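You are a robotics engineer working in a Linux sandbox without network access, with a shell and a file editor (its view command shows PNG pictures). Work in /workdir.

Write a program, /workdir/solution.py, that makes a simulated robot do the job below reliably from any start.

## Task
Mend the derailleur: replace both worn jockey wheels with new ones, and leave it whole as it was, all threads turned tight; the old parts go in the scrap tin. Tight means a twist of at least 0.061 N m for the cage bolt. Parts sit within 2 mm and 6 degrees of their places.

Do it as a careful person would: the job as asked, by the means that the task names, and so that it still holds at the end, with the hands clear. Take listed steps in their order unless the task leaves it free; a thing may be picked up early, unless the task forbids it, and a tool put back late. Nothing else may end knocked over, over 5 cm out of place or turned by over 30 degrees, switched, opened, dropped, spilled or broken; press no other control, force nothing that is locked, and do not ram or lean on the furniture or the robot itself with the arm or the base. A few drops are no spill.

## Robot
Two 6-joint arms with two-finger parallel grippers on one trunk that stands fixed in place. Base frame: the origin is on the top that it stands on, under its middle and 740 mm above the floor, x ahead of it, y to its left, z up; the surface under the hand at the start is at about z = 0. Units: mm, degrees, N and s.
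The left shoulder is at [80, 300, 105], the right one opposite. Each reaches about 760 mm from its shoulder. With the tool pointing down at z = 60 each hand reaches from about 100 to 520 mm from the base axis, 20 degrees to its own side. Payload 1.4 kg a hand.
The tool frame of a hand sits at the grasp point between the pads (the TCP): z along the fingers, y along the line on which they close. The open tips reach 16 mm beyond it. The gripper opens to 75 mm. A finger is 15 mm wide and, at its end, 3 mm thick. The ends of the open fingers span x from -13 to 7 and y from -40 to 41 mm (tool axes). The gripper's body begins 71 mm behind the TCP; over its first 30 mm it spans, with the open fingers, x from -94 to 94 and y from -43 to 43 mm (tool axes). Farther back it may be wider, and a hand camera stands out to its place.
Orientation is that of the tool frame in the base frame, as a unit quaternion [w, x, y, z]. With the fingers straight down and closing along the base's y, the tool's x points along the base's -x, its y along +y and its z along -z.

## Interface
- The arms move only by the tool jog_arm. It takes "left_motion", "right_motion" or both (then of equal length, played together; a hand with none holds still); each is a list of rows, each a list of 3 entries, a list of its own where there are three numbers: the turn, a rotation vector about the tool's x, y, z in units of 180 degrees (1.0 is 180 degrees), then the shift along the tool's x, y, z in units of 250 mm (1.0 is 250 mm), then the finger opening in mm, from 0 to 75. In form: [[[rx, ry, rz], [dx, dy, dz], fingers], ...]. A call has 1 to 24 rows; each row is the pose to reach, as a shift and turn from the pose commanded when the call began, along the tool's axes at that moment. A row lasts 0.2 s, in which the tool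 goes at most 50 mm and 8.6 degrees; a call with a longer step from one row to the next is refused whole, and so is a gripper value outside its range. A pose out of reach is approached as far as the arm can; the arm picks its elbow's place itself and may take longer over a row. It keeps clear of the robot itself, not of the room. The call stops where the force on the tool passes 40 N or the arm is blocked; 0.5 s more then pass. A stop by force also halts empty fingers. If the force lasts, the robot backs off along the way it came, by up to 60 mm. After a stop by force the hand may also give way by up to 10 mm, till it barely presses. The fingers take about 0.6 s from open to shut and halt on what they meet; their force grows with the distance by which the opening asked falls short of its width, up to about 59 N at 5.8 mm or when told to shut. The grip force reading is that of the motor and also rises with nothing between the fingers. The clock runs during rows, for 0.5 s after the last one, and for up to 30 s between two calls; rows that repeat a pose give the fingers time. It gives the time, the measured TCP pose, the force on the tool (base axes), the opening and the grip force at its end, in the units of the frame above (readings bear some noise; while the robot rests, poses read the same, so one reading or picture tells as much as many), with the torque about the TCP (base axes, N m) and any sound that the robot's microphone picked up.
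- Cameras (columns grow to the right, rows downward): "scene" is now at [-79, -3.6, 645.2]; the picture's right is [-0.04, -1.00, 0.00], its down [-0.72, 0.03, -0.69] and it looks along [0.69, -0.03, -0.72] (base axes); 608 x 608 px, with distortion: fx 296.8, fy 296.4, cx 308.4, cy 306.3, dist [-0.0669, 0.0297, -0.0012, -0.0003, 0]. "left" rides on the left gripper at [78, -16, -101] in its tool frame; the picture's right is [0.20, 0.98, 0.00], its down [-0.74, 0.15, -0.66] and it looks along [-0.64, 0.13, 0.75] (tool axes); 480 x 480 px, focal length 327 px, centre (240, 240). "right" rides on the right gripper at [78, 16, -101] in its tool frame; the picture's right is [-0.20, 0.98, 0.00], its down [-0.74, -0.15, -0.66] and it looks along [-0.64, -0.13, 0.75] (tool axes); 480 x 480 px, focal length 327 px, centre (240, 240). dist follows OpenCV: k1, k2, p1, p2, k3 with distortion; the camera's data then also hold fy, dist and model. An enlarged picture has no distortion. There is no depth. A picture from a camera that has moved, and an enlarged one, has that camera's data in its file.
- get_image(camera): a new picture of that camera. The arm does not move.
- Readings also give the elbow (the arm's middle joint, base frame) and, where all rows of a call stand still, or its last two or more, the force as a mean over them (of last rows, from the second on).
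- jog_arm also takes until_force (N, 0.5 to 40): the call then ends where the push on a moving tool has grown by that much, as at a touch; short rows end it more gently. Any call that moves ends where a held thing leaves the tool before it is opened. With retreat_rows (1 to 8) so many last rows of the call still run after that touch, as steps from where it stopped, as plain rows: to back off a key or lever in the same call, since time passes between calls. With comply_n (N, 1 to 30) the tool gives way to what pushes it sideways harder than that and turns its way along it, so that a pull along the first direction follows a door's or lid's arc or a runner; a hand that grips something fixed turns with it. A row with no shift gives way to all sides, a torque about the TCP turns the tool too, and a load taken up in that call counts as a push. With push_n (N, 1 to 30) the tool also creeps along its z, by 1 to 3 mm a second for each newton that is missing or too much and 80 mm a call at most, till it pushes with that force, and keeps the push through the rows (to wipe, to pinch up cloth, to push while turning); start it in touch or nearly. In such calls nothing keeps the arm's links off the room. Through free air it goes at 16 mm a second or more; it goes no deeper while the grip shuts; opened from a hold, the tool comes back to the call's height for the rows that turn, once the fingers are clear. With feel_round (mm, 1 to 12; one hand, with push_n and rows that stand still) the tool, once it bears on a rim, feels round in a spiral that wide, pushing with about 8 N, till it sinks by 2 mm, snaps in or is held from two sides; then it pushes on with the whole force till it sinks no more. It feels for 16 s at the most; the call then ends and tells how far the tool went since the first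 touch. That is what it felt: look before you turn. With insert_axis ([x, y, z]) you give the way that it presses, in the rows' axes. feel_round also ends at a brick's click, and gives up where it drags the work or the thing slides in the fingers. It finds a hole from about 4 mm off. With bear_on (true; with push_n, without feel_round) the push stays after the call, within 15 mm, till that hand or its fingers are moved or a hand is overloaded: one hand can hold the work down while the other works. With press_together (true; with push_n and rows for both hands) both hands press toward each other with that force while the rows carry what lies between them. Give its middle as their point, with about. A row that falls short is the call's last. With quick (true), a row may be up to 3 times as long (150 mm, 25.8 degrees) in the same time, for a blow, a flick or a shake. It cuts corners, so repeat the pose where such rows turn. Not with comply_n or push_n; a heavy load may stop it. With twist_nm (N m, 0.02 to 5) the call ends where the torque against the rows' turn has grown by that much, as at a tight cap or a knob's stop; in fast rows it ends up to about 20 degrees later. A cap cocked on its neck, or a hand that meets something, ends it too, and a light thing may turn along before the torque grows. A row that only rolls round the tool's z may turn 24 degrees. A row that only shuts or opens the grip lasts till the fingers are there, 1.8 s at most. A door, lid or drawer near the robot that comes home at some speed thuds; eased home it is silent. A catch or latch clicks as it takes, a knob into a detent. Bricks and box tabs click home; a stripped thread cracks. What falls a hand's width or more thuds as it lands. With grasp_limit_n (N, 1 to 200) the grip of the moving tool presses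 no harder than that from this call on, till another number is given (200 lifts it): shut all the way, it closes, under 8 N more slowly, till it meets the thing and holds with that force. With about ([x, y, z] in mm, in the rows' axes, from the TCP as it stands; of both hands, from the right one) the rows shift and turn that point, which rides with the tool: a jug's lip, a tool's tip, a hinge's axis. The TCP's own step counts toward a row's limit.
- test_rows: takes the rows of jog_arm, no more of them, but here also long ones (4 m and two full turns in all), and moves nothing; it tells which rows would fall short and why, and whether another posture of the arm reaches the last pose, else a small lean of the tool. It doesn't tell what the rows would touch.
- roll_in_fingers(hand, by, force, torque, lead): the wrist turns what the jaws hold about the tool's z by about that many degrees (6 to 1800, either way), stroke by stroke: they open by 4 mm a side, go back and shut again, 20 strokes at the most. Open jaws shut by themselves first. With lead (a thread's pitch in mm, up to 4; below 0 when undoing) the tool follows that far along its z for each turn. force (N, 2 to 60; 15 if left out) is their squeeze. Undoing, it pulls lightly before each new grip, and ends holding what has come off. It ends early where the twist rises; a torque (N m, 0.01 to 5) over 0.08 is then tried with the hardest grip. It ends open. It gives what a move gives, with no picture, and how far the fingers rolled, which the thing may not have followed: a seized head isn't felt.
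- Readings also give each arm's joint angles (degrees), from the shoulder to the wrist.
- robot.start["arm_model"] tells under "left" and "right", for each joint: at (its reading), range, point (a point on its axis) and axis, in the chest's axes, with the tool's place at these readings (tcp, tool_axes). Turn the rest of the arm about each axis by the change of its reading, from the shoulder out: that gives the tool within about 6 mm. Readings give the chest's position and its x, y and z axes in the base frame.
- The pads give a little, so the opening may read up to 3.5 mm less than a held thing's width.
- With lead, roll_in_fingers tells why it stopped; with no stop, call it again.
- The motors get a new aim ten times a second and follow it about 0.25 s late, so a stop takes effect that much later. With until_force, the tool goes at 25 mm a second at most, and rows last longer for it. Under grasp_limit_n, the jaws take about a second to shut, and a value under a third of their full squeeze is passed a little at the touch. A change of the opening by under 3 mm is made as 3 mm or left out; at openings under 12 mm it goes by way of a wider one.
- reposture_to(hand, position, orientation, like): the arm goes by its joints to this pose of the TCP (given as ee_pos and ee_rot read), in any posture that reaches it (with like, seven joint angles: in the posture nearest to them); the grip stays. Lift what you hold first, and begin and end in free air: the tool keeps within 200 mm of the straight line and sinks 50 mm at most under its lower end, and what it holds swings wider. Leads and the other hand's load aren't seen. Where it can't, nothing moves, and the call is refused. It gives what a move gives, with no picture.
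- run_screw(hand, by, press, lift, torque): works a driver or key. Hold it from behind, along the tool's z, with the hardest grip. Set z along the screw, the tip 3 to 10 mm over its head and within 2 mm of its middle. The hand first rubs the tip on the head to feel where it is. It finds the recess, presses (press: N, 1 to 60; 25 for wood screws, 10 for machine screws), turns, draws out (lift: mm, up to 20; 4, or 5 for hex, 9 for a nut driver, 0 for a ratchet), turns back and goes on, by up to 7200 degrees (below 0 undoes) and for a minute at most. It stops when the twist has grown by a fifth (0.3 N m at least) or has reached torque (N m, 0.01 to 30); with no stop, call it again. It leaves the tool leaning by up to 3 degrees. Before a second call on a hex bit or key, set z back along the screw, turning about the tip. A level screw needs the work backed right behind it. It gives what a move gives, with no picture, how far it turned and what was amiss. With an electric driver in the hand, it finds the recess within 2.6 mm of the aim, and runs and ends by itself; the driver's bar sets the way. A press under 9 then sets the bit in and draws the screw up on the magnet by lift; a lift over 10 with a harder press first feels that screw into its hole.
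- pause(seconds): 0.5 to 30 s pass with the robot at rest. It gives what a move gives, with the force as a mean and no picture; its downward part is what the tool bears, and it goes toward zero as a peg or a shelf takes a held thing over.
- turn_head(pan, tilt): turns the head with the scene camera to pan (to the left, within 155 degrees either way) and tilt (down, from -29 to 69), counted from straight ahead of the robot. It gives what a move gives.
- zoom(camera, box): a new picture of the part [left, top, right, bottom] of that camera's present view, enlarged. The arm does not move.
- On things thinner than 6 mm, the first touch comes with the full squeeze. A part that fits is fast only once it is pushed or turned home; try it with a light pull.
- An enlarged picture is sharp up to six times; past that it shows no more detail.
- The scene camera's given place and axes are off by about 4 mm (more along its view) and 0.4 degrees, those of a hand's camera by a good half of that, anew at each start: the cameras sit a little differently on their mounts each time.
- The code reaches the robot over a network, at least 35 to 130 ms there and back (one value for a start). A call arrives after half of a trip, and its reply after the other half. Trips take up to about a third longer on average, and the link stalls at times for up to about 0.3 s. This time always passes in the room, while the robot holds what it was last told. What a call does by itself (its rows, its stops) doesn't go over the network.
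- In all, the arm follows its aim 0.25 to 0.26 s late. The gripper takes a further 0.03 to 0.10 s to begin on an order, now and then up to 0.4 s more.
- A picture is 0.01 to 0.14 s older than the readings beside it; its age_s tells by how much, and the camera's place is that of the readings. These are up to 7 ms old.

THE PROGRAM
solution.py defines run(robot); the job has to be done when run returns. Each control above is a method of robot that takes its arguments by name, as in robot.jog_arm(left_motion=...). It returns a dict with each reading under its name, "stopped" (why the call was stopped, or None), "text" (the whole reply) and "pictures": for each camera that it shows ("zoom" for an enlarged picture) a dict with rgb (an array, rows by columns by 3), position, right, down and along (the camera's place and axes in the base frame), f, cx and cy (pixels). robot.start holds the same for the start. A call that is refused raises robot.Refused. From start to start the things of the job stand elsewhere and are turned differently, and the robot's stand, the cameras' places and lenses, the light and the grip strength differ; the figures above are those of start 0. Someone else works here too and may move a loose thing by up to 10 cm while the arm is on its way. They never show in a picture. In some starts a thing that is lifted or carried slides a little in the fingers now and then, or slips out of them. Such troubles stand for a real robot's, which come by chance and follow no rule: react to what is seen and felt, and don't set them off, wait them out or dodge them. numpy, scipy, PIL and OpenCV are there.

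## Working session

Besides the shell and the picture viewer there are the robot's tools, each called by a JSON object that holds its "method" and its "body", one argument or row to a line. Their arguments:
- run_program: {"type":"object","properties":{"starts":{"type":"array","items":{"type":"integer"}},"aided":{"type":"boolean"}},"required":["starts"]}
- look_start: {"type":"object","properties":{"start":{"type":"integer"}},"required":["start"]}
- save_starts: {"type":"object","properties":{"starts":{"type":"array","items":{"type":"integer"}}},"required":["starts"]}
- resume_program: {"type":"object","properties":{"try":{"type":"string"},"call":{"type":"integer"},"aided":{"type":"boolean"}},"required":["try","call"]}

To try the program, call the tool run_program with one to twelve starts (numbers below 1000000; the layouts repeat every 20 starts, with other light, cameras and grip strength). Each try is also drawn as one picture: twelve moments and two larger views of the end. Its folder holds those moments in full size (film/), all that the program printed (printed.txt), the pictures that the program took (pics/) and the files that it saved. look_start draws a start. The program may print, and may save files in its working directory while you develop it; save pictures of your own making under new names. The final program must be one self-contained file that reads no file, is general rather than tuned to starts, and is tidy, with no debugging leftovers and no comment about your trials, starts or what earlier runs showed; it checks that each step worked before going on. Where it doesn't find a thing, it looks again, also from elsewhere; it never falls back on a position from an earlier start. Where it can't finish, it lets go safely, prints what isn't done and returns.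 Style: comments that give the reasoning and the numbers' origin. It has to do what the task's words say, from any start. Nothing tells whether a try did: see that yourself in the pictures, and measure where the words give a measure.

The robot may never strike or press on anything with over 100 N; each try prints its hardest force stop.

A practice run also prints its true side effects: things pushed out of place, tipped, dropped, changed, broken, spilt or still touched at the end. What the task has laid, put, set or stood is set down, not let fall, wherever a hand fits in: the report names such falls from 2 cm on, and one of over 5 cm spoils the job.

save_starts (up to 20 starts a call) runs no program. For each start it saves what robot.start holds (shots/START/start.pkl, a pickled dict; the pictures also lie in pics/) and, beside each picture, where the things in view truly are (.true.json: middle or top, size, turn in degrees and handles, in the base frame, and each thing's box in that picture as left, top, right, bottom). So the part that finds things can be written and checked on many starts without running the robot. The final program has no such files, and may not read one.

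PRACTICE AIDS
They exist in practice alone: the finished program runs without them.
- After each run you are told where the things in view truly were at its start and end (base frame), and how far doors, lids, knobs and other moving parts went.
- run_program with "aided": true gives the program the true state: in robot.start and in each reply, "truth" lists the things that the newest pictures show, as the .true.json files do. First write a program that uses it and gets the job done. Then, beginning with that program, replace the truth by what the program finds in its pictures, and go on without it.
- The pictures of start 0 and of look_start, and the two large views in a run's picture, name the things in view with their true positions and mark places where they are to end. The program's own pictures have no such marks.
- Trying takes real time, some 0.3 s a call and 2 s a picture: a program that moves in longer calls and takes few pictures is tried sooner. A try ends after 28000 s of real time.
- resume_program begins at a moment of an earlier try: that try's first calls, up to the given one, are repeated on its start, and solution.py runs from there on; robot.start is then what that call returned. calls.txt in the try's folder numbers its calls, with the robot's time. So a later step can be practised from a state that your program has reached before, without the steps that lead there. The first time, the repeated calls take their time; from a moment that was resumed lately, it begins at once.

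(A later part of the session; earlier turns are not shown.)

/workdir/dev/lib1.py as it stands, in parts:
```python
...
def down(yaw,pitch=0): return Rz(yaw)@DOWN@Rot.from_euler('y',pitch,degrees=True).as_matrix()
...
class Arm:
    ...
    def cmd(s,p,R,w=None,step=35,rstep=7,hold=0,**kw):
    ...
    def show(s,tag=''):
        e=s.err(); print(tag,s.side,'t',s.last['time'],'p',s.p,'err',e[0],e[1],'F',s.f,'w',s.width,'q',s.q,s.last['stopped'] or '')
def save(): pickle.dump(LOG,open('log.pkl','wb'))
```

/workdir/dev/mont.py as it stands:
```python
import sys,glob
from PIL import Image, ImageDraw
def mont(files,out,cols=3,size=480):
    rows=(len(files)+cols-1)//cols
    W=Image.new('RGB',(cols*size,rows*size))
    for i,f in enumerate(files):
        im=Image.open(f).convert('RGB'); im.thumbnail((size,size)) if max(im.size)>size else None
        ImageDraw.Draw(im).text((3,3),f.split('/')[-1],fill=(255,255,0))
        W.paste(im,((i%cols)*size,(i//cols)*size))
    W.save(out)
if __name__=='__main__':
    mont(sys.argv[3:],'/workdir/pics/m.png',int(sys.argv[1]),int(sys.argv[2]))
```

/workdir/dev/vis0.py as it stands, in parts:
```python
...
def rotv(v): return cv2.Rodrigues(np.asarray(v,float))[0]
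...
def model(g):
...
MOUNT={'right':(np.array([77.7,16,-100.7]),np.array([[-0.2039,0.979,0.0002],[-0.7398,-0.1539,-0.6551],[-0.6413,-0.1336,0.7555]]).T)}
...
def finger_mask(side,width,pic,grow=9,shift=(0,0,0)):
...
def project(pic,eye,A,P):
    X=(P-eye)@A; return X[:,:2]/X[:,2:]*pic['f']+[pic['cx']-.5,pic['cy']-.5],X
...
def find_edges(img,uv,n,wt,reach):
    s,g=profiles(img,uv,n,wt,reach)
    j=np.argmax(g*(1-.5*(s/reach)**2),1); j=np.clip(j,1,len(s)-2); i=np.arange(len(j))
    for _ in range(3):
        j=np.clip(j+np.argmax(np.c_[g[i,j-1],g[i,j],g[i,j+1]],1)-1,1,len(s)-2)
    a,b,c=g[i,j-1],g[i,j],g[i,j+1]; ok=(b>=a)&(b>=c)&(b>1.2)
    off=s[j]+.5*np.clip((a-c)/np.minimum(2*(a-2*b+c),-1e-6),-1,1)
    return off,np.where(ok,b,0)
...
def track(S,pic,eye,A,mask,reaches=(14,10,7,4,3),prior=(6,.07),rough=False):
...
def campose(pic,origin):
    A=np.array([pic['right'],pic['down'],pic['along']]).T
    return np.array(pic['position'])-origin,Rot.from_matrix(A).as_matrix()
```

```bash
cd /workdir/dev; cat > t3.py <<'EOF'
from vis0 import *
import pickle
np.set_printoptions(precision=2,suppress=True,linewidth=190,formatter={'float':lambda x:f'{x:6.2f}'})
G,_=pickle.load(open('ba.pkl','rb')); S=model(G); O=np.array([335,-55,0])
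L=pickle.load(open('../runs/005_start0/log.pkl','rb')); C,M=MOUNT['right']; out=[]; prev=None
for l in L:
    pic=l['pic']; e,A=campose(pic,O); mask=finger_mask('right',l['width'],pic,shift=(0,3,0))
    if prev is None: r=track(S,pic,e,A,mask,rough=True)
    else: r=track(S,pic,e+prev[0],prev[1]@A,mask,reaches=(12,7,4,3))
    prev=(r['eye']-e,r['A']@A.T)
    tip=M.T@(np.array([0,0,14])-C); tr=r['eye']+r['A']@tip; rd=e+A@tip
    print(l['cp']-L[0]['cp'],'read',rd+O-l['cp']+[0,0,14],'lag',np.linalg.norm(e+O+A@M.T@-C-l['p']).round(2),'true-read',tr-rd,Rot.from_matrix(prev[1]).as_rotvec(degrees=True),'F',l['f'].round(0).astype(int),r['good'].sum())
    out.append((l,r,mask))
pickle.dump(out,open('t3.pkl','wb'))
EOF
python3 t3.py
```

```text
[  0.00   0.00   0.00] read [ -2.39   1.03   3.95] lag 0.65 true-read [ -1.59  -8.58  -4.52] [ -2.17   1.87   0.31] F [-5 -5 -3] 261
[  0.00   0.00   0.00] read [ -2.19   1.24   4.05] lag 0.92 true-read [ -1.53  -8.57  -4.54] [ -2.19   1.88   0.34] F [-5 -5 -3] 265
[  1.00   0.00   0.00] read [ -1.72   0.75   5.00] lag 0.32 true-read [ -2.25  -7.72  -4.66] [ -2.15   1.87   0.56] F [-2 -2 -1] 258
[  2.00   0.00   0.00] read [ -1.86   0.26   4.74] lag 0.56 true-read [ -2.82  -7.20  -4.42] [ -2.14   1.85   0.62] F [-4 -2 -2] 262
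[  3.00   0.00   0.00] read [ -2.11   1.03   5.80] lag 0.94 true-read [ -2.76  -7.27  -4.84] [ -2.16   1.87   0.62] F [-5 -4 -2] 259
[  4.00   0.00   0.00] read [ -2.10   0.41   4.95] lag 0.34 true-read [ -2.67  -7.27  -4.58] [ -2.16   1.90   0.61] F [-2 -2 -2] 265
[  3.00   0.00   0.00] read [ -1.30   0.66   4.98] lag 0.28 true-read [ -2.46  -7.50  -4.60] [ -2.18   1.90   0.58] F [-2 -1 -1] 266
[  2.00   0.00   0.00] read [ -0.59   1.12   4.97] lag 0.53 true-read [ -2.15  -7.96  -4.59] [ -2.22   1.96   0.48] F [0 1 1] 265
[  1.00   0.00   0.00] read [  0.27   1.21   4.95] lag 0.63 true-read [ -2.03  -8.06  -4.54] [ -2.23   1.95   0.47] F [1 1 0] 265
[  0.00   0.00   0.00] read [ -0.04   0.17   3.60] lag 0.33 true-read [ -2.13  -8.43  -4.71] [ -2.16   1.93   0.48] F [2 2 0] 269
[ -1.00   0.00   0.00] read [ -0.08   0.37   3.09] lag 0.26 true-read [ -1.91  -9.03  -4.82] [ -2.18   1.96   0.39] F [3 2 0] 257
[ -2.00   0.00   0.00] read [  0.60  -0.08   2.67] lag 0.25 true-read [ -1.99  -8.90  -4.75] [ -2.14   1.92   0.39] F [2 1 0] 260
[ -3.00   0.00   0.00] read [  0.89  -0.14   2.39] lag 0.38 true-read [ -1.94  -8.84  -4.75] [ -2.18   1.94   0.35] F [1 1 0] 261
[ -4.00   0.00   0.00] read [  0.54  -0.46   2.01] lag 0.49 true-read [ -1.69  -8.73  -4.78] [ -2.30   2.00   0.39] F [4 4 2] 261
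[ -3.00   0.00   0.00] read [ -0.48  -0.79   1.83] lag 0.43 true-read [ -1.85  -8.57  -4.64] [ -2.22   1.97   0.40] F [3 3 1] 261
[ -2.00   0.00   0.00] read [ -1.80  -0.98   1.93] lag 0.52 true-read [ -1.54  -8.38  -4.73] [ -2.20   1.89   0.44] F [ 1  0 -2] 262
[ -1.00   0.00   0.00] read [ -2.37  -0.91   1.83] lag 0.46 true-read [ -1.92  -8.38  -4.67] [ -2.21   1.92   0.46] F [1 1 0] 260
[  0.00   0.00   0.00] read [ -2.44  -1.67   1.75] lag 0.62 true-read [ -2.79  -7.65  -4.51] [ -2.20   1.96   0.55] F [0 0 1] 261
[  1.00   0.00   0.00] read [ -3.45  -1.68   1.74] lag 0.54 true-read [ -2.74  -7.61  -4.50] [ -2.19   1.96   0.56] F [-1  0  0] 260
[  2.00   0.00   0.00] read [ -3.64  -0.69   2.67] lag 0.18 true-read [ -2.50  -7.76  -4.47] [ -2.15   1.90   0.61] F [-2 -2 -2] 260
[  0.00   0.00   0.00] read [ -1.82  -0.25   2.85] lag 0.2 true-read [ -2.32  -8.21  -4.64] [ -2.20   1.92   0.55] F [0 1 0] 262
[  0.00   1.00   0.00] read [ -1.84  -1.27   2.84] lag 0.22 true-read [ -2.29  -8.15  -4.58] [ -2.20   1.92   0.54] F [0 0 1] 260
[  0.00   2.00   0.00] read [ -2.17  -2.08   2.78] lag 0.35 true-read [ -1.94  -8.34  -4.49] [ -2.15   1.89   0.47] F [-3 -2 -2] 262
[  0.00   3.00   0.00] read [ -2.12  -2.67   2.95] lag 0.4 true-read [ -1.89  -8.61  -4.63] [ -2.19   1.90   0.46] F [-1 -2 -1] 262
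[  0.00   4.00   0.00] read [ -2.12  -3.54   3.07] lag 0.48 true-read [ -1.84  -8.71  -4.68] [ -2.17   1.90   0.44] F [-2 -3 -1] 262
[  0.00   3.00   0.00] read [ -0.72  -2.07   4.08] lag 0.07 true-read [ -2.25  -8.18  -4.69] [ -2.23   1.94   0.49] F [0 0 1] 260
[  0.00   2.00   0.00] read [ -0.86  -1.00   4.04] lag 0.41 true-read [ -2.10  -8.25  -4.67] [ -2.21   1.91   0.50] F [-1 -1  0] 262
[  0.00   1.00   0.00] read [ -0.52  -0.05   3.83] lag 0.34 true-read [ -2.50  -8.26  -4.76] [ -2.25   1.95   0.54] F [1 2 1] 262
[  0.00   0.00   0.00] read [ -0.73   0.37   3.69] lag 0.32 true-read [ -2.55  -7.91  -4.84] [ -2.25   1.94   0.58] F [2 3 1] 262
[  0.00  -1.00   0.00] read [ -2.03  -0.02   2.22] lag 0.59 true-read [ -2.54  -7.80  -4.81] [ -2.20   1.97   0.58] F [2 2 1] 261
[  0.00  -2.00   0.00] read [ -1.79   0.77   2.13] lag 0.51 true-read [ -2.68  -7.63  -4.74] [ -2.19   1.98   0.62] F [1 2 2] 262
[  0.00  -3.00   0.00] read [ -1.29   1.06   1.54] lag 0.42 true-read [ -3.09  -7.70  -4.59] [ -2.24   1.98   0.62] F [2 3 1] 243
[  0.00  -4.00   0.00] read [ -1.17   0.08   1.41] lag 0.26 true-read [ -2.88  -7.59  -4.82] [ -2.17   1.97   0.64] F [2 2 2] 252
[  0.00  -3.00   0.00] read [ -1.29  -0.54   1.35] lag 0.35 true-read [ -2.72  -7.96  -4.76] [ -2.18   1.96   0.59] F [3 3 0] 251
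[  0.00  -2.00   0.00] read [ -1.57  -1.45   1.31] lag 0.29 true-read [ -2.46  -8.00  -4.68] [ -2.19   1.93   0.55] F [ 1  0 -1] 252
[  0.00  -1.00   0.00] read [ -1.75  -2.09   1.50] lag 0.34 true-read [ -1.92  -8.05  -4.54] [ -2.16   1.91   0.47] F [ 0 -1 -2] 246
[  0.00   0.00   0.00] read [ -1.74  -2.81   1.54] lag 0.37 true-read [ -1.91  -8.30  -4.57] [ -2.17   1.92   0.44] F [ 0 -2 -2] 248
[  0.00   1.00   0.00] read [ -0.97  -2.31   2.90] lag 0.33 true-read [ -1.41  -8.59  -4.60] [ -2.17   1.88   0.41] F [-3 -3 -2] 254
[  0.00   2.00   0.00] read [ -1.24  -2.74   2.85] lag 0.47 true-read [ -1.36  -8.85  -4.52] [ -2.19   1.90   0.37] F [-3 -4 -1] 246
[  0.00   0.00   0.00] read [ -0.82  -1.16   2.99] lag 0.47 true-read [ -1.79  -8.39  -4.62] [ -2.21   1.92   0.45] F [1 0 1] 246
[  0.00   0.00   1.00] read [ -0.88  -1.46   2.11] lag 0.35 true-read [ -1.77  -8.24  -4.71] [ -2.16   1.90   0.48] F [-2 -1 -1] 246
[  0.00   0.00   2.00] read [ -1.05  -1.45   1.84] lag 0.54 true-read [ -1.70  -8.29  -4.68] [ -2.14   1.90   0.45] F [-1 -1 -1] 249
[  0.00   0.00   3.00] read [ -0.39  -1.01   2.08] lag 0.26 true-read [ -1.86  -8.16  -4.62] [ -2.14   1.86   0.46] F [-2 -1 -2] 256
[  0.00   0.00   4.00] read [ -0.55  -0.91   1.25] lag 0.36 true-read [ -1.78  -8.31  -4.64] [ -2.14   1.86   0.43] F [-1  0 -1] 258
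[  0.00   0.00   3.00] read [ -0.52  -0.74   2.20] lag 0.41 true-read [ -1.82  -8.45  -4.56] [ -2.16   1.87   0.42] F [ 0 -2 -1] 259
[  0.00   0.00   2.00] read [ -0.48  -0.59   3.14] lag 0.34 true-read [ -1.85  -8.56  -4.49] [ -2.20   1.89   0.41] F [0 0 0] 259
[  0.00   0.00   1.00] read [ -0.30  -0.30   4.03] lag 0.17 true-read [ -1.93  -8.76  -4.43] [ -2.21   1.91   0.41] F [ 0 -1  0] 260
[  0.00   0.00   0.00] read [  0.23  -0.17   4.70] lag 0.23 true-read [ -2.21  -8.66  -4.56] [ -2.24   1.95   0.43] F [1 1 0] 252
[  0.00   0.00  -1.00] read [  0.15   0.00   5.24] lag 0.45 true-read [ -2.17  -8.96  -4.66] [ -2.25   1.99   0.45] F [3 3 2] 256
[  0.00   0.00  -2.00] read [  0.10  -0.30   6.17] lag 0.37 true-read [ -2.14  -8.61  -4.58] [ -2.24   1.97   0.46] F [1 1 1] 257
[  0.00   0.00  -3.00] read [  0.55  -0.14   6.06] lag 0.47 true-read [ -2.33  -8.62  -4.46] [ -2.21   1.98   0.50] F [1 0 0] 249
[  0.00   0.00  -4.00] read [  0.75   0.01   6.59] lag 0.58 true-read [ -2.31  -8.54  -4.56] [ -2.22   1.96   0.50] F [0 1 2] 252
[  0.00   0.00  -3.00] read [  0.39   0.24   5.57] lag 0.55 true-read [ -2.00  -8.75  -4.54] [ -2.25   1.95   0.44] F [2 1 2] 253
[  0.00   0.00  -2.00] read [  0.37   0.24   4.57] lag 0.55 true-read [ -2.00  -8.76  -4.59] [ -2.23   1.95   0.43] F [2 1 1] 252
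[  0.00   0.00  -1.00] read [  0.20   0.20   3.61] lag 0.28 true-read [ -1.82  -8.75  -4.63] [ -2.21   1.93   0.43] F [0 0 0] 249
[  0.00   0.00   0.00] read [  0.03   0.17   2.67] lag 0.19 true-read [ -1.66  -8.69  -4.66] [ -2.20   1.91   0.41] F [0 0 0] 252
[  0.00   0.00   1.00] read [ -0.50  -0.19   1.73] lag 0.31 true-read [ -1.58  -8.71  -4.60] [ -2.15   1.87   0.43] F [-2 -2 -1] 250
[  0.00   0.00   2.00] read [ -0.53  -1.23   1.05] lag 0.47 true-read [ -2.02  -8.05  -4.76] [ -2.14   1.88   0.45] F [-2 -2 -2] 249
[  0.00   0.00   0.00] read [ -0.59  -0.69   2.94] lag 0.61 true-read [ -1.93  -8.60  -4.65] [ -2.18   1.93   0.43] F [-1  0  0] 249
[  0.00   0.00   0.00] read [  0.38   0.28   1.48] lag 0.71 true-read [ -1.41 -10.57  -5.18] [ -2.39   2.06   0.26] F [5 4 1] 221
[  0.00   0.00   0.00] read [  0.02  -0.64   0.93] lag 0.77 true-read [ -1.58 -11.36  -5.92] [ -2.25   2.09   0.26] F [4 3 2] 246
[  0.00   0.00   0.00] read [ -0.52  -0.53   1.49] lag 0.75 true-read [ -0.54 -12.53  -6.40] [ -2.40   2.25   0.35] F [5 4 1] 256
[  0.00   0.00   0.00] read [ -0.46  -0.64   2.11] lag 1.32 true-read [ -0.69 -12.52  -7.62] [ -2.23   2.29   0.29] F [3 4 1] 258
[  0.00   0.00   0.00] read [ -1.90  -0.33   5.13] lag 0.77 true-read [ -1.34 -11.15  -6.23] [ -2.35   2.10   0.75] F [-5 -4 -2] 269
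[  0.00   0.00   0.00] read [ -2.41  -0.08   4.37] lag 0.82 true-read [ -1.85 -10.22  -5.40] [ -2.41   1.98   0.69] F [-1 -1  0] 263
[  0.00   0.00   0.00] read [ -1.63   0.37   5.23] lag 0.51 true-read [ -2.47  -9.08  -4.71] [ -2.27   1.92   0.66] F [-2 -2  0] 241
[  0.00   0.00   0.00] read [ -1.66  -0.31   4.82] lag 0.43 true-read [ -2.49  -7.60  -4.45] [ -2.19   1.80   0.65] F [-4 -4 -2] 272
[  0.00   0.00   0.00] read [ -1.36  -1.31   4.45] lag 0.41 true-read [ -2.79  -6.11  -4.15] [ -2.10   1.97   0.74] F [-3 -3 -2] 223
[  0.00   0.00   0.00] read [ -0.15   0.04   3.29] lag 0.25 true-read [ -1.90  -5.03  -4.33] [ -1.99   2.11   0.76] F [ 0  2 -1] 154
[  0.00   0.00   0.00] read [  0.17   0.96   1.76] lag 0.3 true-read [ -1.46  -4.24  -4.04] [ -1.83   2.29   0.69] F [3 3 1] 232
[  0.00   0.00   0.00] read [ -1.03   0.07   2.45] lag 0.08 true-read [ -0.50  -4.26  -4.42] [ -1.65   2.35   0.68] F [4 3 1] 288
[  0.00   0.00   0.00] read [ -1.84  -1.24   3.97] lag 0.37 true-read [ -0.13  -5.54  -3.86] [ -1.74   2.17   0.32] F [-4 -4 -2] 226
[  0.00   0.00   0.00] read [ -0.03  -1.13   4.98] lag 0.29 true-read [ -0.75  -6.14  -4.05] [ -1.93   2.03   0.36] F [-4 -4 -2] 159
[  0.00   0.00   0.00] read [ -0.65  -1.61   4.71] lag 0.44 true-read [ -1.53  -7.21  -4.27] [ -2.08   2.03   0.29] F [-3 -3 -2] 208
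[  0.00   0.00   0.00] read [  0.82  -0.59   4.54] lag 0.31 true-read [ -1.75  -8.94  -4.54] [ -2.23   1.99   0.32] F [1 1 0] 256
```

```bash
cd /workdir/dev; cat > e4.py <<'EOF'
def run(robot):
    R=Arm(robot,'right'); L=Arm(robot,'left')
    for A,s in ((R,-1),(L,1)):
        A.cmd([230,s*300,140],down(0)); A.cmd([140,s*400,110],down(s*40))
        for w in (75,45,20,8):
            A.cmd(A.cp,A.cR,w=w,hold=3); A.pic()
        A.cmd(A.cp,A.cR,w=30,hold=3); A.pic([160,140,320,300])
    R.cmd([220,-200,140],down(0),w=20); R.cmd([200,-100,150],down(90))
    robot.get_image(camera='scene')
    L.cmd([220,200,140],down(0),w=75); L.cmd([200,130,165],down(-90,-50))
    L.pic(); L.pic([160,100,320,260]); L.show(); R.show()
    R.cmd([200,-100,150],down(0)); L.pic(); L.pic([160,100,320,260])
    save()
EOF
cat lib1.py e4.py | grep -v "no readings" > ../solution.py
```

```text
(no output)
```

{"method": "run_program", "body": {
  "starts": [1,2,3,4]
}}

```text
start 1: the program ran to its end; ended at 39 s after 34 calls; force stops 0; side effects: none; picture: runs/006_start1/film.png
truly, at the start (base frame, mm): red jockey wheel middle [265.0, 140.0, 25.0], turned -90.0 degrees; red jockey wheel middle [265.0, 225.0, 25.0], turned -90.0 degrees; silver cage plate middle [295.0, -5.0, 56.0], turned -90.0 degrees; worn jockey wheel middle [295.0, 31.0, 50.0], turned -90.0 degrees; worn jockey wheel middle [295.0, -41.0, 50.0], turned -90.0 degrees; scrap tin top [380.0, -220.0, 13.0], turned -90.0 degrees; scrap tin middle [380.0, -220.0, 22.0], turned -90.0 degrees; yellow hex driver middle [420.0, -115.0, 71.0], turned -90.0 degrees; long-cage derailleur middle [349.0, 20.0, 32.0], turned -90.0 degrees; derailleur job board middle [335.0, -5.0, 25.0], turned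 -90.0 degrees; derailleur leaflet middle [594.0, -29.0, 133.0], turned -87.0 degrees
truly, at the end (base frame, mm): red jockey wheel middle [265.0, 140.0, 25.0], turned -90.0 degrees; silver cage plate middle [295.0, -5.0, 56.0], turned -90.0 degrees; cage bolt middle [295.0, 31.0, 57.0], turned -90.0 degrees; cage bolt middle [295.0, -41.0, 57.0], turned -90.0 degrees; worn jockey wheel middle [295.0, 31.0, 50.0], turned -90.0 degrees; worn jockey wheel middle [295.0, -41.0, 50.0], turned -90.0 degrees; scrap tin top [380.0, -220.0, 13.0], turned -90.0 degrees; derailleur job board middle [335.0, -5.0, 25.0], turned -90.0 degrees; long-cage derailleur middle [349.0, 20.0, 32.0], turned -90.0 degrees; yellow hex driver middle [420.0, -115.0, 71.0], turned -90.0 degrees; scrap tin middle [380.0, -220.0, 22.0], turned -90.0 degrees; derailleur leaflet middle [594.0, -29.0, 133.0], turned -87.0 degrees
 left t 34.9 p [201.6 129.9 171.1] err [ 1.6 -0.1  6.1] [-0.   1.3  0.2] F [-0.4 -0.3 -0.2] w 74.8 q [ 26.2 -32.1 124.7  60.4  46.1 -51.9] 
 right t 29.0 p [ 201.6 -101.1  156.3] err [ 1.6 -1.1  6.3] [ 0.3  1.8 -0.6] F [-0.8 -3.8 -2.3] w 19.9 q [ 58.7   2.9  94.4  83.3  88.3 -30.7]

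start 2: the program ran to its end; ended at 39 s after 34 calls; force stops 0; side effects: none; picture: runs/006_start2/film.png
truly, at the start (base frame, mm): red jockey wheel middle [265.0, 140.0, 25.0], turned -90.0 degrees; red jockey wheel middle [265.0, 225.0, 25.0], turned -90.0 degrees; silver cage plate middle [295.0, -5.0, 56.0], turned -90.0 degrees; worn jockey wheel middle [295.0, 31.0, 50.0], turned -90.0 degrees; worn jockey wheel middle [295.0, -41.0, 50.0], turned -90.0 degrees; scrap tin top [380.0, -220.0, 13.0], turned -90.0 degrees; scrap tin middle [380.0, -220.0, 22.0], turned -90.0 degrees; yellow hex driver middle [420.0, -115.0, 71.0], turned -90.0 degrees; long-cage derailleur middle [349.0, 20.0, 32.0], turned -90.0 degrees; derailleur job board middle [335.0, -5.0, 25.0], turned -90.0 degrees; derailleur leaflet middle [602.0, -10.0, 133.0], turned -93.0 degrees
truly, at the end (base frame, mm): red jockey wheel middle [265.0, 140.0, 25.0], turned -90.0 degrees; silver cage plate middle [295.0, -5.0, 56.0], turned -90.0 degrees; cage bolt middle [295.0, 31.0, 57.0], turned -90.0 degrees; cage bolt middle [295.0, -41.0, 57.0], turned -90.0 degrees; worn jockey wheel middle [295.0, 31.0, 50.0], turned -90.0 degrees; worn jockey wheel middle [295.0, -41.0, 50.0], turned -90.0 degrees; scrap tin top [380.0, -220.0, 13.0], turned -90.0 degrees; derailleur job board middle [335.0, -5.0, 25.0], turned -90.0 degrees; yellow hex driver middle [420.0, -115.0, 71.0], turned -90.0 degrees; long-cage derailleur middle [349.0, 20.0, 32.0], turned -90.0 degrees; scrap tin middle [380.0, -220.0, 22.0], turned -90.0 degrees; derailleur leaflet middle [602.0, -10.0, 133.0], turned -93.0 degrees
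 left t 35.2 p [201.  130.5 170.9] err [1.  0.5 5.9] [-0.2  0.8  0.2] F [-2.6 -2.  -2. ] w 74.9 q [ 26.1 -32.7 125.2  60.1  46.2 -52.1] 
 right t 29.2 p [ 201.5 -101.4  156.5] err [ 1.5 -1.4  6.5] [ 0.4  1.7 -0.3] F [ 0.1  0.3 -0.1] w 20.0 q [ 58.7   2.7  94.6  83.2  88.4 -30.9]

start 3: the program ran to its end; ended at 37 s after 34 calls; force stops 0; side effects: none; picture: runs/006_start3/film.png
truly, at the start (base frame, mm): red jockey wheel middle [265.0, 140.0, 25.0], turned -90.0 degrees; red jockey wheel middle [265.0, 225.0, 25.0], turned -90.0 degrees; silver cage plate middle [295.0, -5.0, 56.0], turned -90.0 degrees; worn jockey wheel middle [295.0, 31.0, 50.0], turned -90.0 degrees; worn jockey wheel middle [295.0, -41.0, 50.0], turned -90.0 degrees; scrap tin top [380.0, -220.0, 13.0], turned -90.0 degrees; scrap tin middle [380.0, -220.0, 22.0], turned -90.0 degrees; yellow hex driver middle [420.0, -115.0, 71.0], turned -90.0 degrees; long-cage derailleur middle [349.0, 20.0, 32.0], turned -90.0 degrees; derailleur job board middle [335.0, -5.0, 25.0], turned -90.0 degrees; derailleur leaflet middle [605.0, -23.0, 133.0], turned -90.0 degrees
truly, at the end (base frame, mm): red jockey wheel middle [265.0, 140.0, 25.0], turned -90.0 degrees; silver cage plate middle [295.0, -5.0, 56.0], turned -90.0 degrees; cage bolt middle [295.0, 31.0, 57.0], turned -90.0 degrees; cage bolt middle [295.0, -41.0, 57.0], turned -90.0 degrees; worn jockey wheel middle [295.0, 31.0, 50.0], turned -90.0 degrees; worn jockey wheel middle [295.0, -41.0, 50.0], turned -90.0 degrees; derailleur job board middle [335.0, -5.0, 25.0], turned -90.0 degrees; yellow hex driver middle [420.0, -115.0, 71.0], turned -90.0 degrees; long-cage derailleur middle [349.0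, 20.0, 32.0], turned -90.0 degrees; scrap tin middle [380.0, -220.0, 22.0], turned -90.0 degrees; derailleur leaflet middle [605.0, -23.0, 133.0], turned -90.0 degrees
 left t 33.9 p [202.4 130.2 171.7] err [2.4 0.2 6.7] [-0.1  0.2  0.3] F [-1.6 -1.1  0.4] w 74.9 q [ 26.2 -32.7 124.9  60.   46.5 -52.1] 
 right t 28.1 p [ 201.5 -102.9  156.9] err [ 1.5 -2.9  6.9] [ 0.4  1.5 -0.6] F [-0.8 -1.9 -2.2] w 19.9 q [ 58.6   2.3  94.9  83.2  88.5 -30.8]

start 4: the program ran to its end; ended at 38 s after 34 calls; force stops 0; side effects: none; picture: runs/006_start4/film.png
truly, at the start (base frame, mm): red jockey wheel middle [265.0, 140.0, 25.0], turned -90.0 degrees; red jockey wheel middle [265.0, 225.0, 25.0], turned -90.0 degrees; silver cage plate middle [295.0, -5.0, 56.0], turned -90.0 degrees; worn jockey wheel middle [295.0, 31.0, 50.0], turned -90.0 degrees; worn jockey wheel middle [295.0, -41.0, 50.0], turned -90.0 degrees; scrap tin top [380.0, -220.0, 13.0], turned -90.0 degrees; scrap tin middle [380.0, -220.0, 22.0], turned -90.0 degrees; yellow hex driver middle [420.0, -115.0, 71.0], turned -90.0 degrees; long-cage derailleur middle [349.0, 20.0, 32.0], turned -90.0 degrees; derailleur job board middle [335.0, -5.0, 25.0], turned -90.0 degrees; derailleur leaflet middle [590.0, 27.0, 133.0], turned -91.0 degrees
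truly, at the end (base frame, mm): red jockey wheel middle [265.0, 140.0, 25.0], turned -90.0 degrees; silver cage plate middle [295.0, -5.0, 56.0], turned -90.0 degrees; cage bolt middle [295.0, 31.0, 57.0], turned -90.0 degrees; cage bolt middle [295.0, -41.0, 57.0], turned -90.0 degrees; worn jockey wheel middle [295.0, 31.0, 50.0], turned -90.0 degrees; worn jockey wheel middle [295.0, -41.0, 50.0], turned -90.0 degrees; scrap tin top [380.0, -220.0, 13.0], turned -90.0 degrees; long-cage derailleur middle [349.0, 20.0, 32.0], turned -90.0 degrees; derailleur job board middle [335.0, -5.0, 25.0], turned -90.0 degrees; yellow hex driver middle [420.0, -115.0, 71.0], turned -90.0 degrees; scrap tin middle [380.0, -220.0, 22.0], turned -90.0 degrees; derailleur leaflet middle [590.0, 27.0, 133.0], turned -91.0 degrees
 left t 34.7 p [202.  130.  170.7] err [2.  0.  5.7] [-0.1  0.2  0.7] F [ 0.3 -2.   1.7] w 75.0 q [ 26.4 -33.2 125.5  59.2  46.8 -51.2] 
 right t 29.0 p [ 201.6 -102.5  157.6] err [ 1.6 -2.5  7.6] [ 0.5  1.8 -0.5] F [-2.6 -4.4 -3. ] w 19.9 q [ 58.5   2.6  94.5  83.4  88.2 -31. ]
```

```bash
cd /workdir; f=($(ls runs/006_start1/pics/*.png | tail -n +4)); python3 dev/mont.py 3 480 ${f[0]} ${f[4]} ${f[9]} ${f[11]} ${f[12]} ${f[14]}
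```

```text
(no output)
```

View /workdir/pics/m.png

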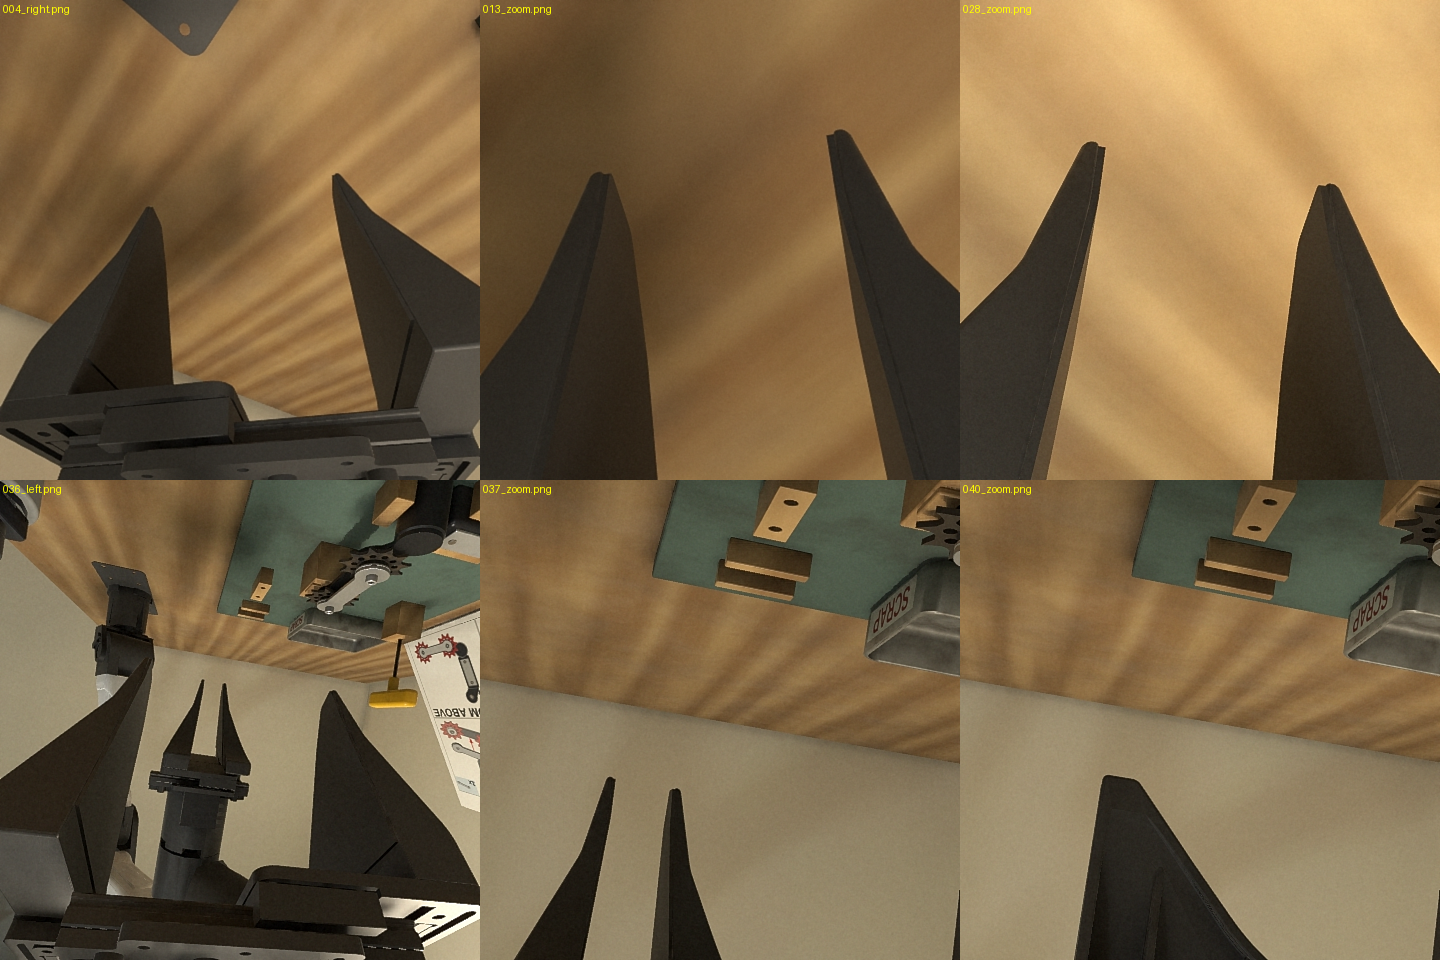

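```bash
cd /workdir/dev; cat > fing.py <<'EOF'
from vis0 import *
import pickle,glob
from PIL import Image
np.set_printoptions(precision=2,suppress=True,linewidth=190)
LINES=np.array([[(5,3.3,11),(5,6.5,-11)],[(5,9,-20),(5,21,-46)],[(-7.5,0,10),(-35,0,-40)],[(3,0,16),(-3,0,16)]],float)
NS=(12,14,20,5); SIDE=(1,1,-1,-1)
def fpoints(lines,w,side):
    P=[];T=[];O=[];I=[]
    for sg in (1,-1):
        for i,((a,b),k,o) in enumerate(zip(lines,NS,SIDE)):
            if i>=2 and sg*(1 if side=='right' else -1)>0 and w<(60 if i==2 else 999): continue
            t=np.linspace(0,1,k)[:,None]; P.append((a+(b-a)*t+[0,w/2,0])*[1,sg,1]); T.append(np.tile((b-a)*[1,sg,1],(k,1))); O.append(np.tile([0,o*sg,0],(k,1))); I+=[i]*k
    return np.vstack(P),np.vstack(T),np.vstack(O),np.array(I)
def fit(pic,w,side,lines,x0=None,reaches=(6,4,3)):
    C,M=MOUNT[side]; P,T,O,I=fpoints(lines,w,side); z=pic['f']/327.4
    img=cv2.GaussianBlur(pic['rgb'].astype(np.float32),(0,0),.9)
    eye,A=(C,M) if x0 is None else x0
    uv,X=project(pic,eye,A,P); t=project(pic,eye,A,P+.01*T)[0]-uv; t/=np.linalg.norm(t,axis=1)[:,None]; n=np.c_[-t[:,1],t[:,0]]
    n*=np.sign(((project(pic,eye,A,P+O)[0]-uv)*n).sum(1))[:,None]; wt=np.tile([.5,.5,0],(len(P),1))
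    if x0 is None:
        b=cv2.GaussianBlur(np.log(img[...,:2].mean(2)+10),(0,0),1.5*z); gx=cv2.Sobel(b,cv2.CV_32F,1,0); gy=cv2.Sobel(b,cv2.CV_32F,0,1)
        g=np.arange(-8,8.1,1); V=np.array([(a,b,c) for a in g for b in g for c in g]); Y=(P[None]-C-V[:,None])@M
        q=np.clip(np.round(Y[...,:2]/Y[...,2:]*pic['f']+[pic['cx'],pic['cy']]).astype(int),0,479)
        sc=np.clip((gx[q[...,1],q[...,0]]*n[:,0]+gy[q[...,1],q[...,0]]*n[:,1])*z,-.3,.6).sum(1); eye=C+V[np.argmax(sc)]
    for reach in reaches:
        uv,X=project(pic,eye,A,P); off,st=find_edges(img,uv,n,wt,reach*z); hit=uv+off[:,None]*n; w0=np.clip(st/4,0,1)*((uv.min(1)>4)&(uv.max(1)<475))
        for it in range(5):
            u,X=project(pic,eye,A,P); r=((hit-u)*n).sum(1); g=np.c_[n,-(n*X[:,:2]).sum(1)/X[:,2]]*pic['f']/X[:,2:]; Jm=np.c_[-g@A.T,np.cross(g,X)]
            w=w0/(1+(r/(z*max(reach/(2+it),.6)))**2)**2; Pr=np.diag([2.5**-2]*3+[np.radians(.25)**-2]*3); x=np.r_[eye-C,Rot.from_matrix(M.T@A).as_rotvec()]
            H=Jm.T@(Jm*w[:,None])+Pr; d=np.linalg.solve(H,Jm.T@(w*r)-Pr@x); eye=eye+d[:3]; A=A@rotv(d[3:])
    return dict(eye=eye,A=A,u=u,good=(st>0)&(np.abs(r)<z),r=r,w=w,w0=w0,Jm=Jm,g=g,P=P,x=x,Pr=Pr,I=I)
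if __name__=='__main__':
    groups={}
    for i in range(20):
        s=pickle.load(open(f'../shots/{i}/start.pkl','rb'))
        for side in ('left','right'): groups[i,side]=[(s['pictures'][side],s[side+'_width'])]
    for i,f in [(0,'004_start0')]+[(i,f'006_start{i}') for i in (1,2,3,4)]:
        L=pickle.load(open(f'../runs/{f}/log.pkl','rb')); L=L[4:16] if i==0 else L[:10]
        for l in L:
            if l['width']>15: groups[i,l['side']].append((l['pic'],l['width']))
    lines=LINES.copy(); free=[(i,e,c) for i in range(3) for e in (0,1) for c in (0,1) if (i,c)!=(2,1)]+[(3,0,2),(3,1,2)]
    pose={k:(lambda r:(r['eye'],r['A']))(fit(*v[-1 if len(v)==1 else 1],k[1],lines)) for k,v in groups.items()}
    for rnd,reach in enumerate((7,6,5,4,3,3,3,3)):
        H=np.eye(len(free))/25; b=np.zeros(len(free)); ng=0;nt=0; res={}
        for k,v in groups.items():
            C,M=MOUNT[k[1]]; Hpp=0;Hgp=0;bp=0; res[k]=[]
            for pic,w in v:
                r=fit(pic,w,k[1],lines,pose[k],(reach,)); res[k].append(r); ng+=r['good'].sum(); nt+=len(r['good'])
                Jg=[]
                for f in free:
                    l2=lines.copy(); l2[f]+=.01; Jg.append((((fpoints(l2,w,k[1])[0]-r['P'])/.01@r['A'])*r['g']).sum(1))
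                Jg=np.array(Jg).T; W=r['w0']/(1+(r['r']/(reach/2.5))**2)**2*4/(pic['f']/327.4); Jp=r['Jm']
                rr=r['r']+Jp@np.r_[r['eye']-pose[k][0],Rot.from_matrix(pose[k][1].T@r['A']).as_rotvec()]
                Hpp=Hpp+Jp.T@(Jp*W[:,None]); Hgp=Hgp+Jg.T@(Jp*W[:,None]); bp=bp+Jp.T@(W*rr); H+=Jg.T@(Jg*W[:,None]); b+=Jg.T@(W*rr)
            x=np.r_[pose[k][0]-C,Rot.from_matrix(M.T@pose[k][1]).as_rotvec()]; Hpp=Hpp+r['Pr']; bp=bp-r['Pr']@x
            K=Hgp@np.linalg.inv(Hpp); H-=K@Hgp.T; b-=K@bp; res[k].append((Hpp,Hgp,bp))
        d=np.linalg.solve(H,b)
        for f,x in zip(free,d): lines[f]+=x
        for k in groups:
            Hpp,Hgp,bp=res[k].pop(); e=np.linalg.solve(Hpp,bp-Hgp.T@d); pose[k]=(pose[k][0]+e[:3],pose[k][1]@rotv(e[3:]))
        print(rnd,np.abs(d).max().round(2),ng,nt)
    print(lines.round(2).tolist()); D=np.array([pose[k][0]-MOUNT[k[1]][0] for k in groups]); print(D.mean(0),D.std(0),np.abs(D).max(0))
    for k in list(groups)[:10]:
        print(k,pose[k][0]-MOUNT[k[1]][0],Rot.from_matrix(MOUNT[k[1]][1].T@pose[k][1]).as_rotvec(degrees=True),end=' | ')
        tip=(np.array([0,0,14])-pose[k][0])@pose[k][1]
        for pic,w in groups[k]:
            r=fit(pic,w,k[1],lines); print(int(w),r['eye']+r['A']@tip-[0,0,14],end=' ')
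        print()
    pickle.dump((lines,pose),open('fing.pkl','wb'))
EOF
python3 fing.py
```

```text
0 5.44 4885 7160
1 2.24 5865 7160
2 0.79 5841 7160
3 0.59 5858 7160
4 1.19 5951 7160
5 1.2 6156 7160
6 0.44 6125 7160
7 0.08 6097 7160
[[[6.06, 3.41, 11.0], [5.95, 7.39, -11.0]], [[6.07, 10.71, -20.0], [5.92, 21.72, -46.0]], [[-9.96, 0.0, 10.0], [-46.69, 0.0, -40.0]], [[3.0, 0.0, 14.6], [-3.0, 0.0, 14.62]]]
[ 0.    0.09 -0.1 ] [1.81 1.32 2.41] [4.15 4.38 5.83]
(0, 'left') [ 1.47  1.37 -1.98] [ 0.22  0.09 -0.08] | 74 [-0.12  0.08 -0.03] 60 [ 0.11  0.01 -0.22] 44 [-0.15  0.01  0.1 ] 30 [-0.13 -0.01  0.07] 19 [-0.54  0.04  0.7 ] 
(0, 'right') [0.5  2.82 0.88] [ 0.04  0.03 -0.31] | 74 [-0.05  0.08 -0.19] 60 [ 0.12  0.1  -0.26] 44 [-0.13  0.05  0.2 ] 30 [-0.22  0.01  0.46] 19 [-0.48 -0.07  0.76] 
(1, 'left') [ 0.96 -1.04  0.97] [-0.06 -0.02  0.02] | 75 [ 0.1  -0.05 -0.24] 75 [ 0.11 -0.04 -0.13] 45 [ 0.03 -0.02  0.22] 19 [-0.47  0.09  1.  ] 30 [-0.2   0.06  0.29] 
(1, 'right') [-0.69 -1.28  0.73] [ 0.08  0.21 -0.1 ] | 75 [ 0.02  0.11 -0.15] 75 [ 0.02  0.1  -0.11] 45 [-0.02  0.07  0.  ] 19 [-0.44 -0.05  0.64] 30 [-0.21 -0.06  0.32] 
(2, 'left') [-0.15 -0.12  3.  ] [ 0.05 -0.03  0.03] | 75 [ 0.06 -0.08 -0.32] 75 [ 0.06 -0.06 -0.16] 45 [ 0.02 -0.06  0.  ] 20 [-0.05 -0.03  0.1 ] 30 [-0.04  0.01 -0.1 ] 
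(2, 'right') [ 1.37 -0.02  5.42] [ 0.14  0.02 -0.02] | 75 [ 0.03  0.1  -0.3 ] 75 [ 0.05  0.09 -0.31] 45 [ 0.05  0.08 -0.21] 20 [ 0.08  0.07 -0.22] 30 [ 0.   -0.   -0.05] 
(3, 'left') [-2.11  0.06 -0.4 ] [-0.09 -0.12  0.18] | 74 [ 0.05 -0.12 -0.38] 74 [ 0.07 -0.06  0.03] 44 [-0.02 -0.06  0.3 ] 19 [-0.26  0.01  0.65] 30 [-0.15  0.05  0.08] 
(3, 'right') [ 2.65  0.93 -5.83] [-0.12  0.05 -0.27] | 74 [ 0.    0.08 -0.  ] 74 [0.06 0.07 0.02] 44 [-0.3  -0.01  0.97] 19 [-1.13 -0.24  2.39] 30 [-0.17 -0.05  0.25] 
(4, 'left') [-0.12 -1.66  1.11] [ 0.19 -0.28  0.11] | 75 [ 0.  -0.1 -0.3] 75 [ 0.02 -0.08 -0.  ] 44 [-0.16 -0.03  0.33] 19 [-0.27  0.02  0.37] 30 [-0.27  0.06  0.2 ] 
(4, 'right') [-0.56 -0.59 -1.74] [-0.13 -0.32 -0.2 ] | 75 [ 0.13  0.03 -0.25] 75 [ 0.12  0.03 -0.23] 44 [-0.07  0.05  0.23] 19 [-0.43 -0.01  0.88] 30 [-0.07 -0.02  0.13] 
```

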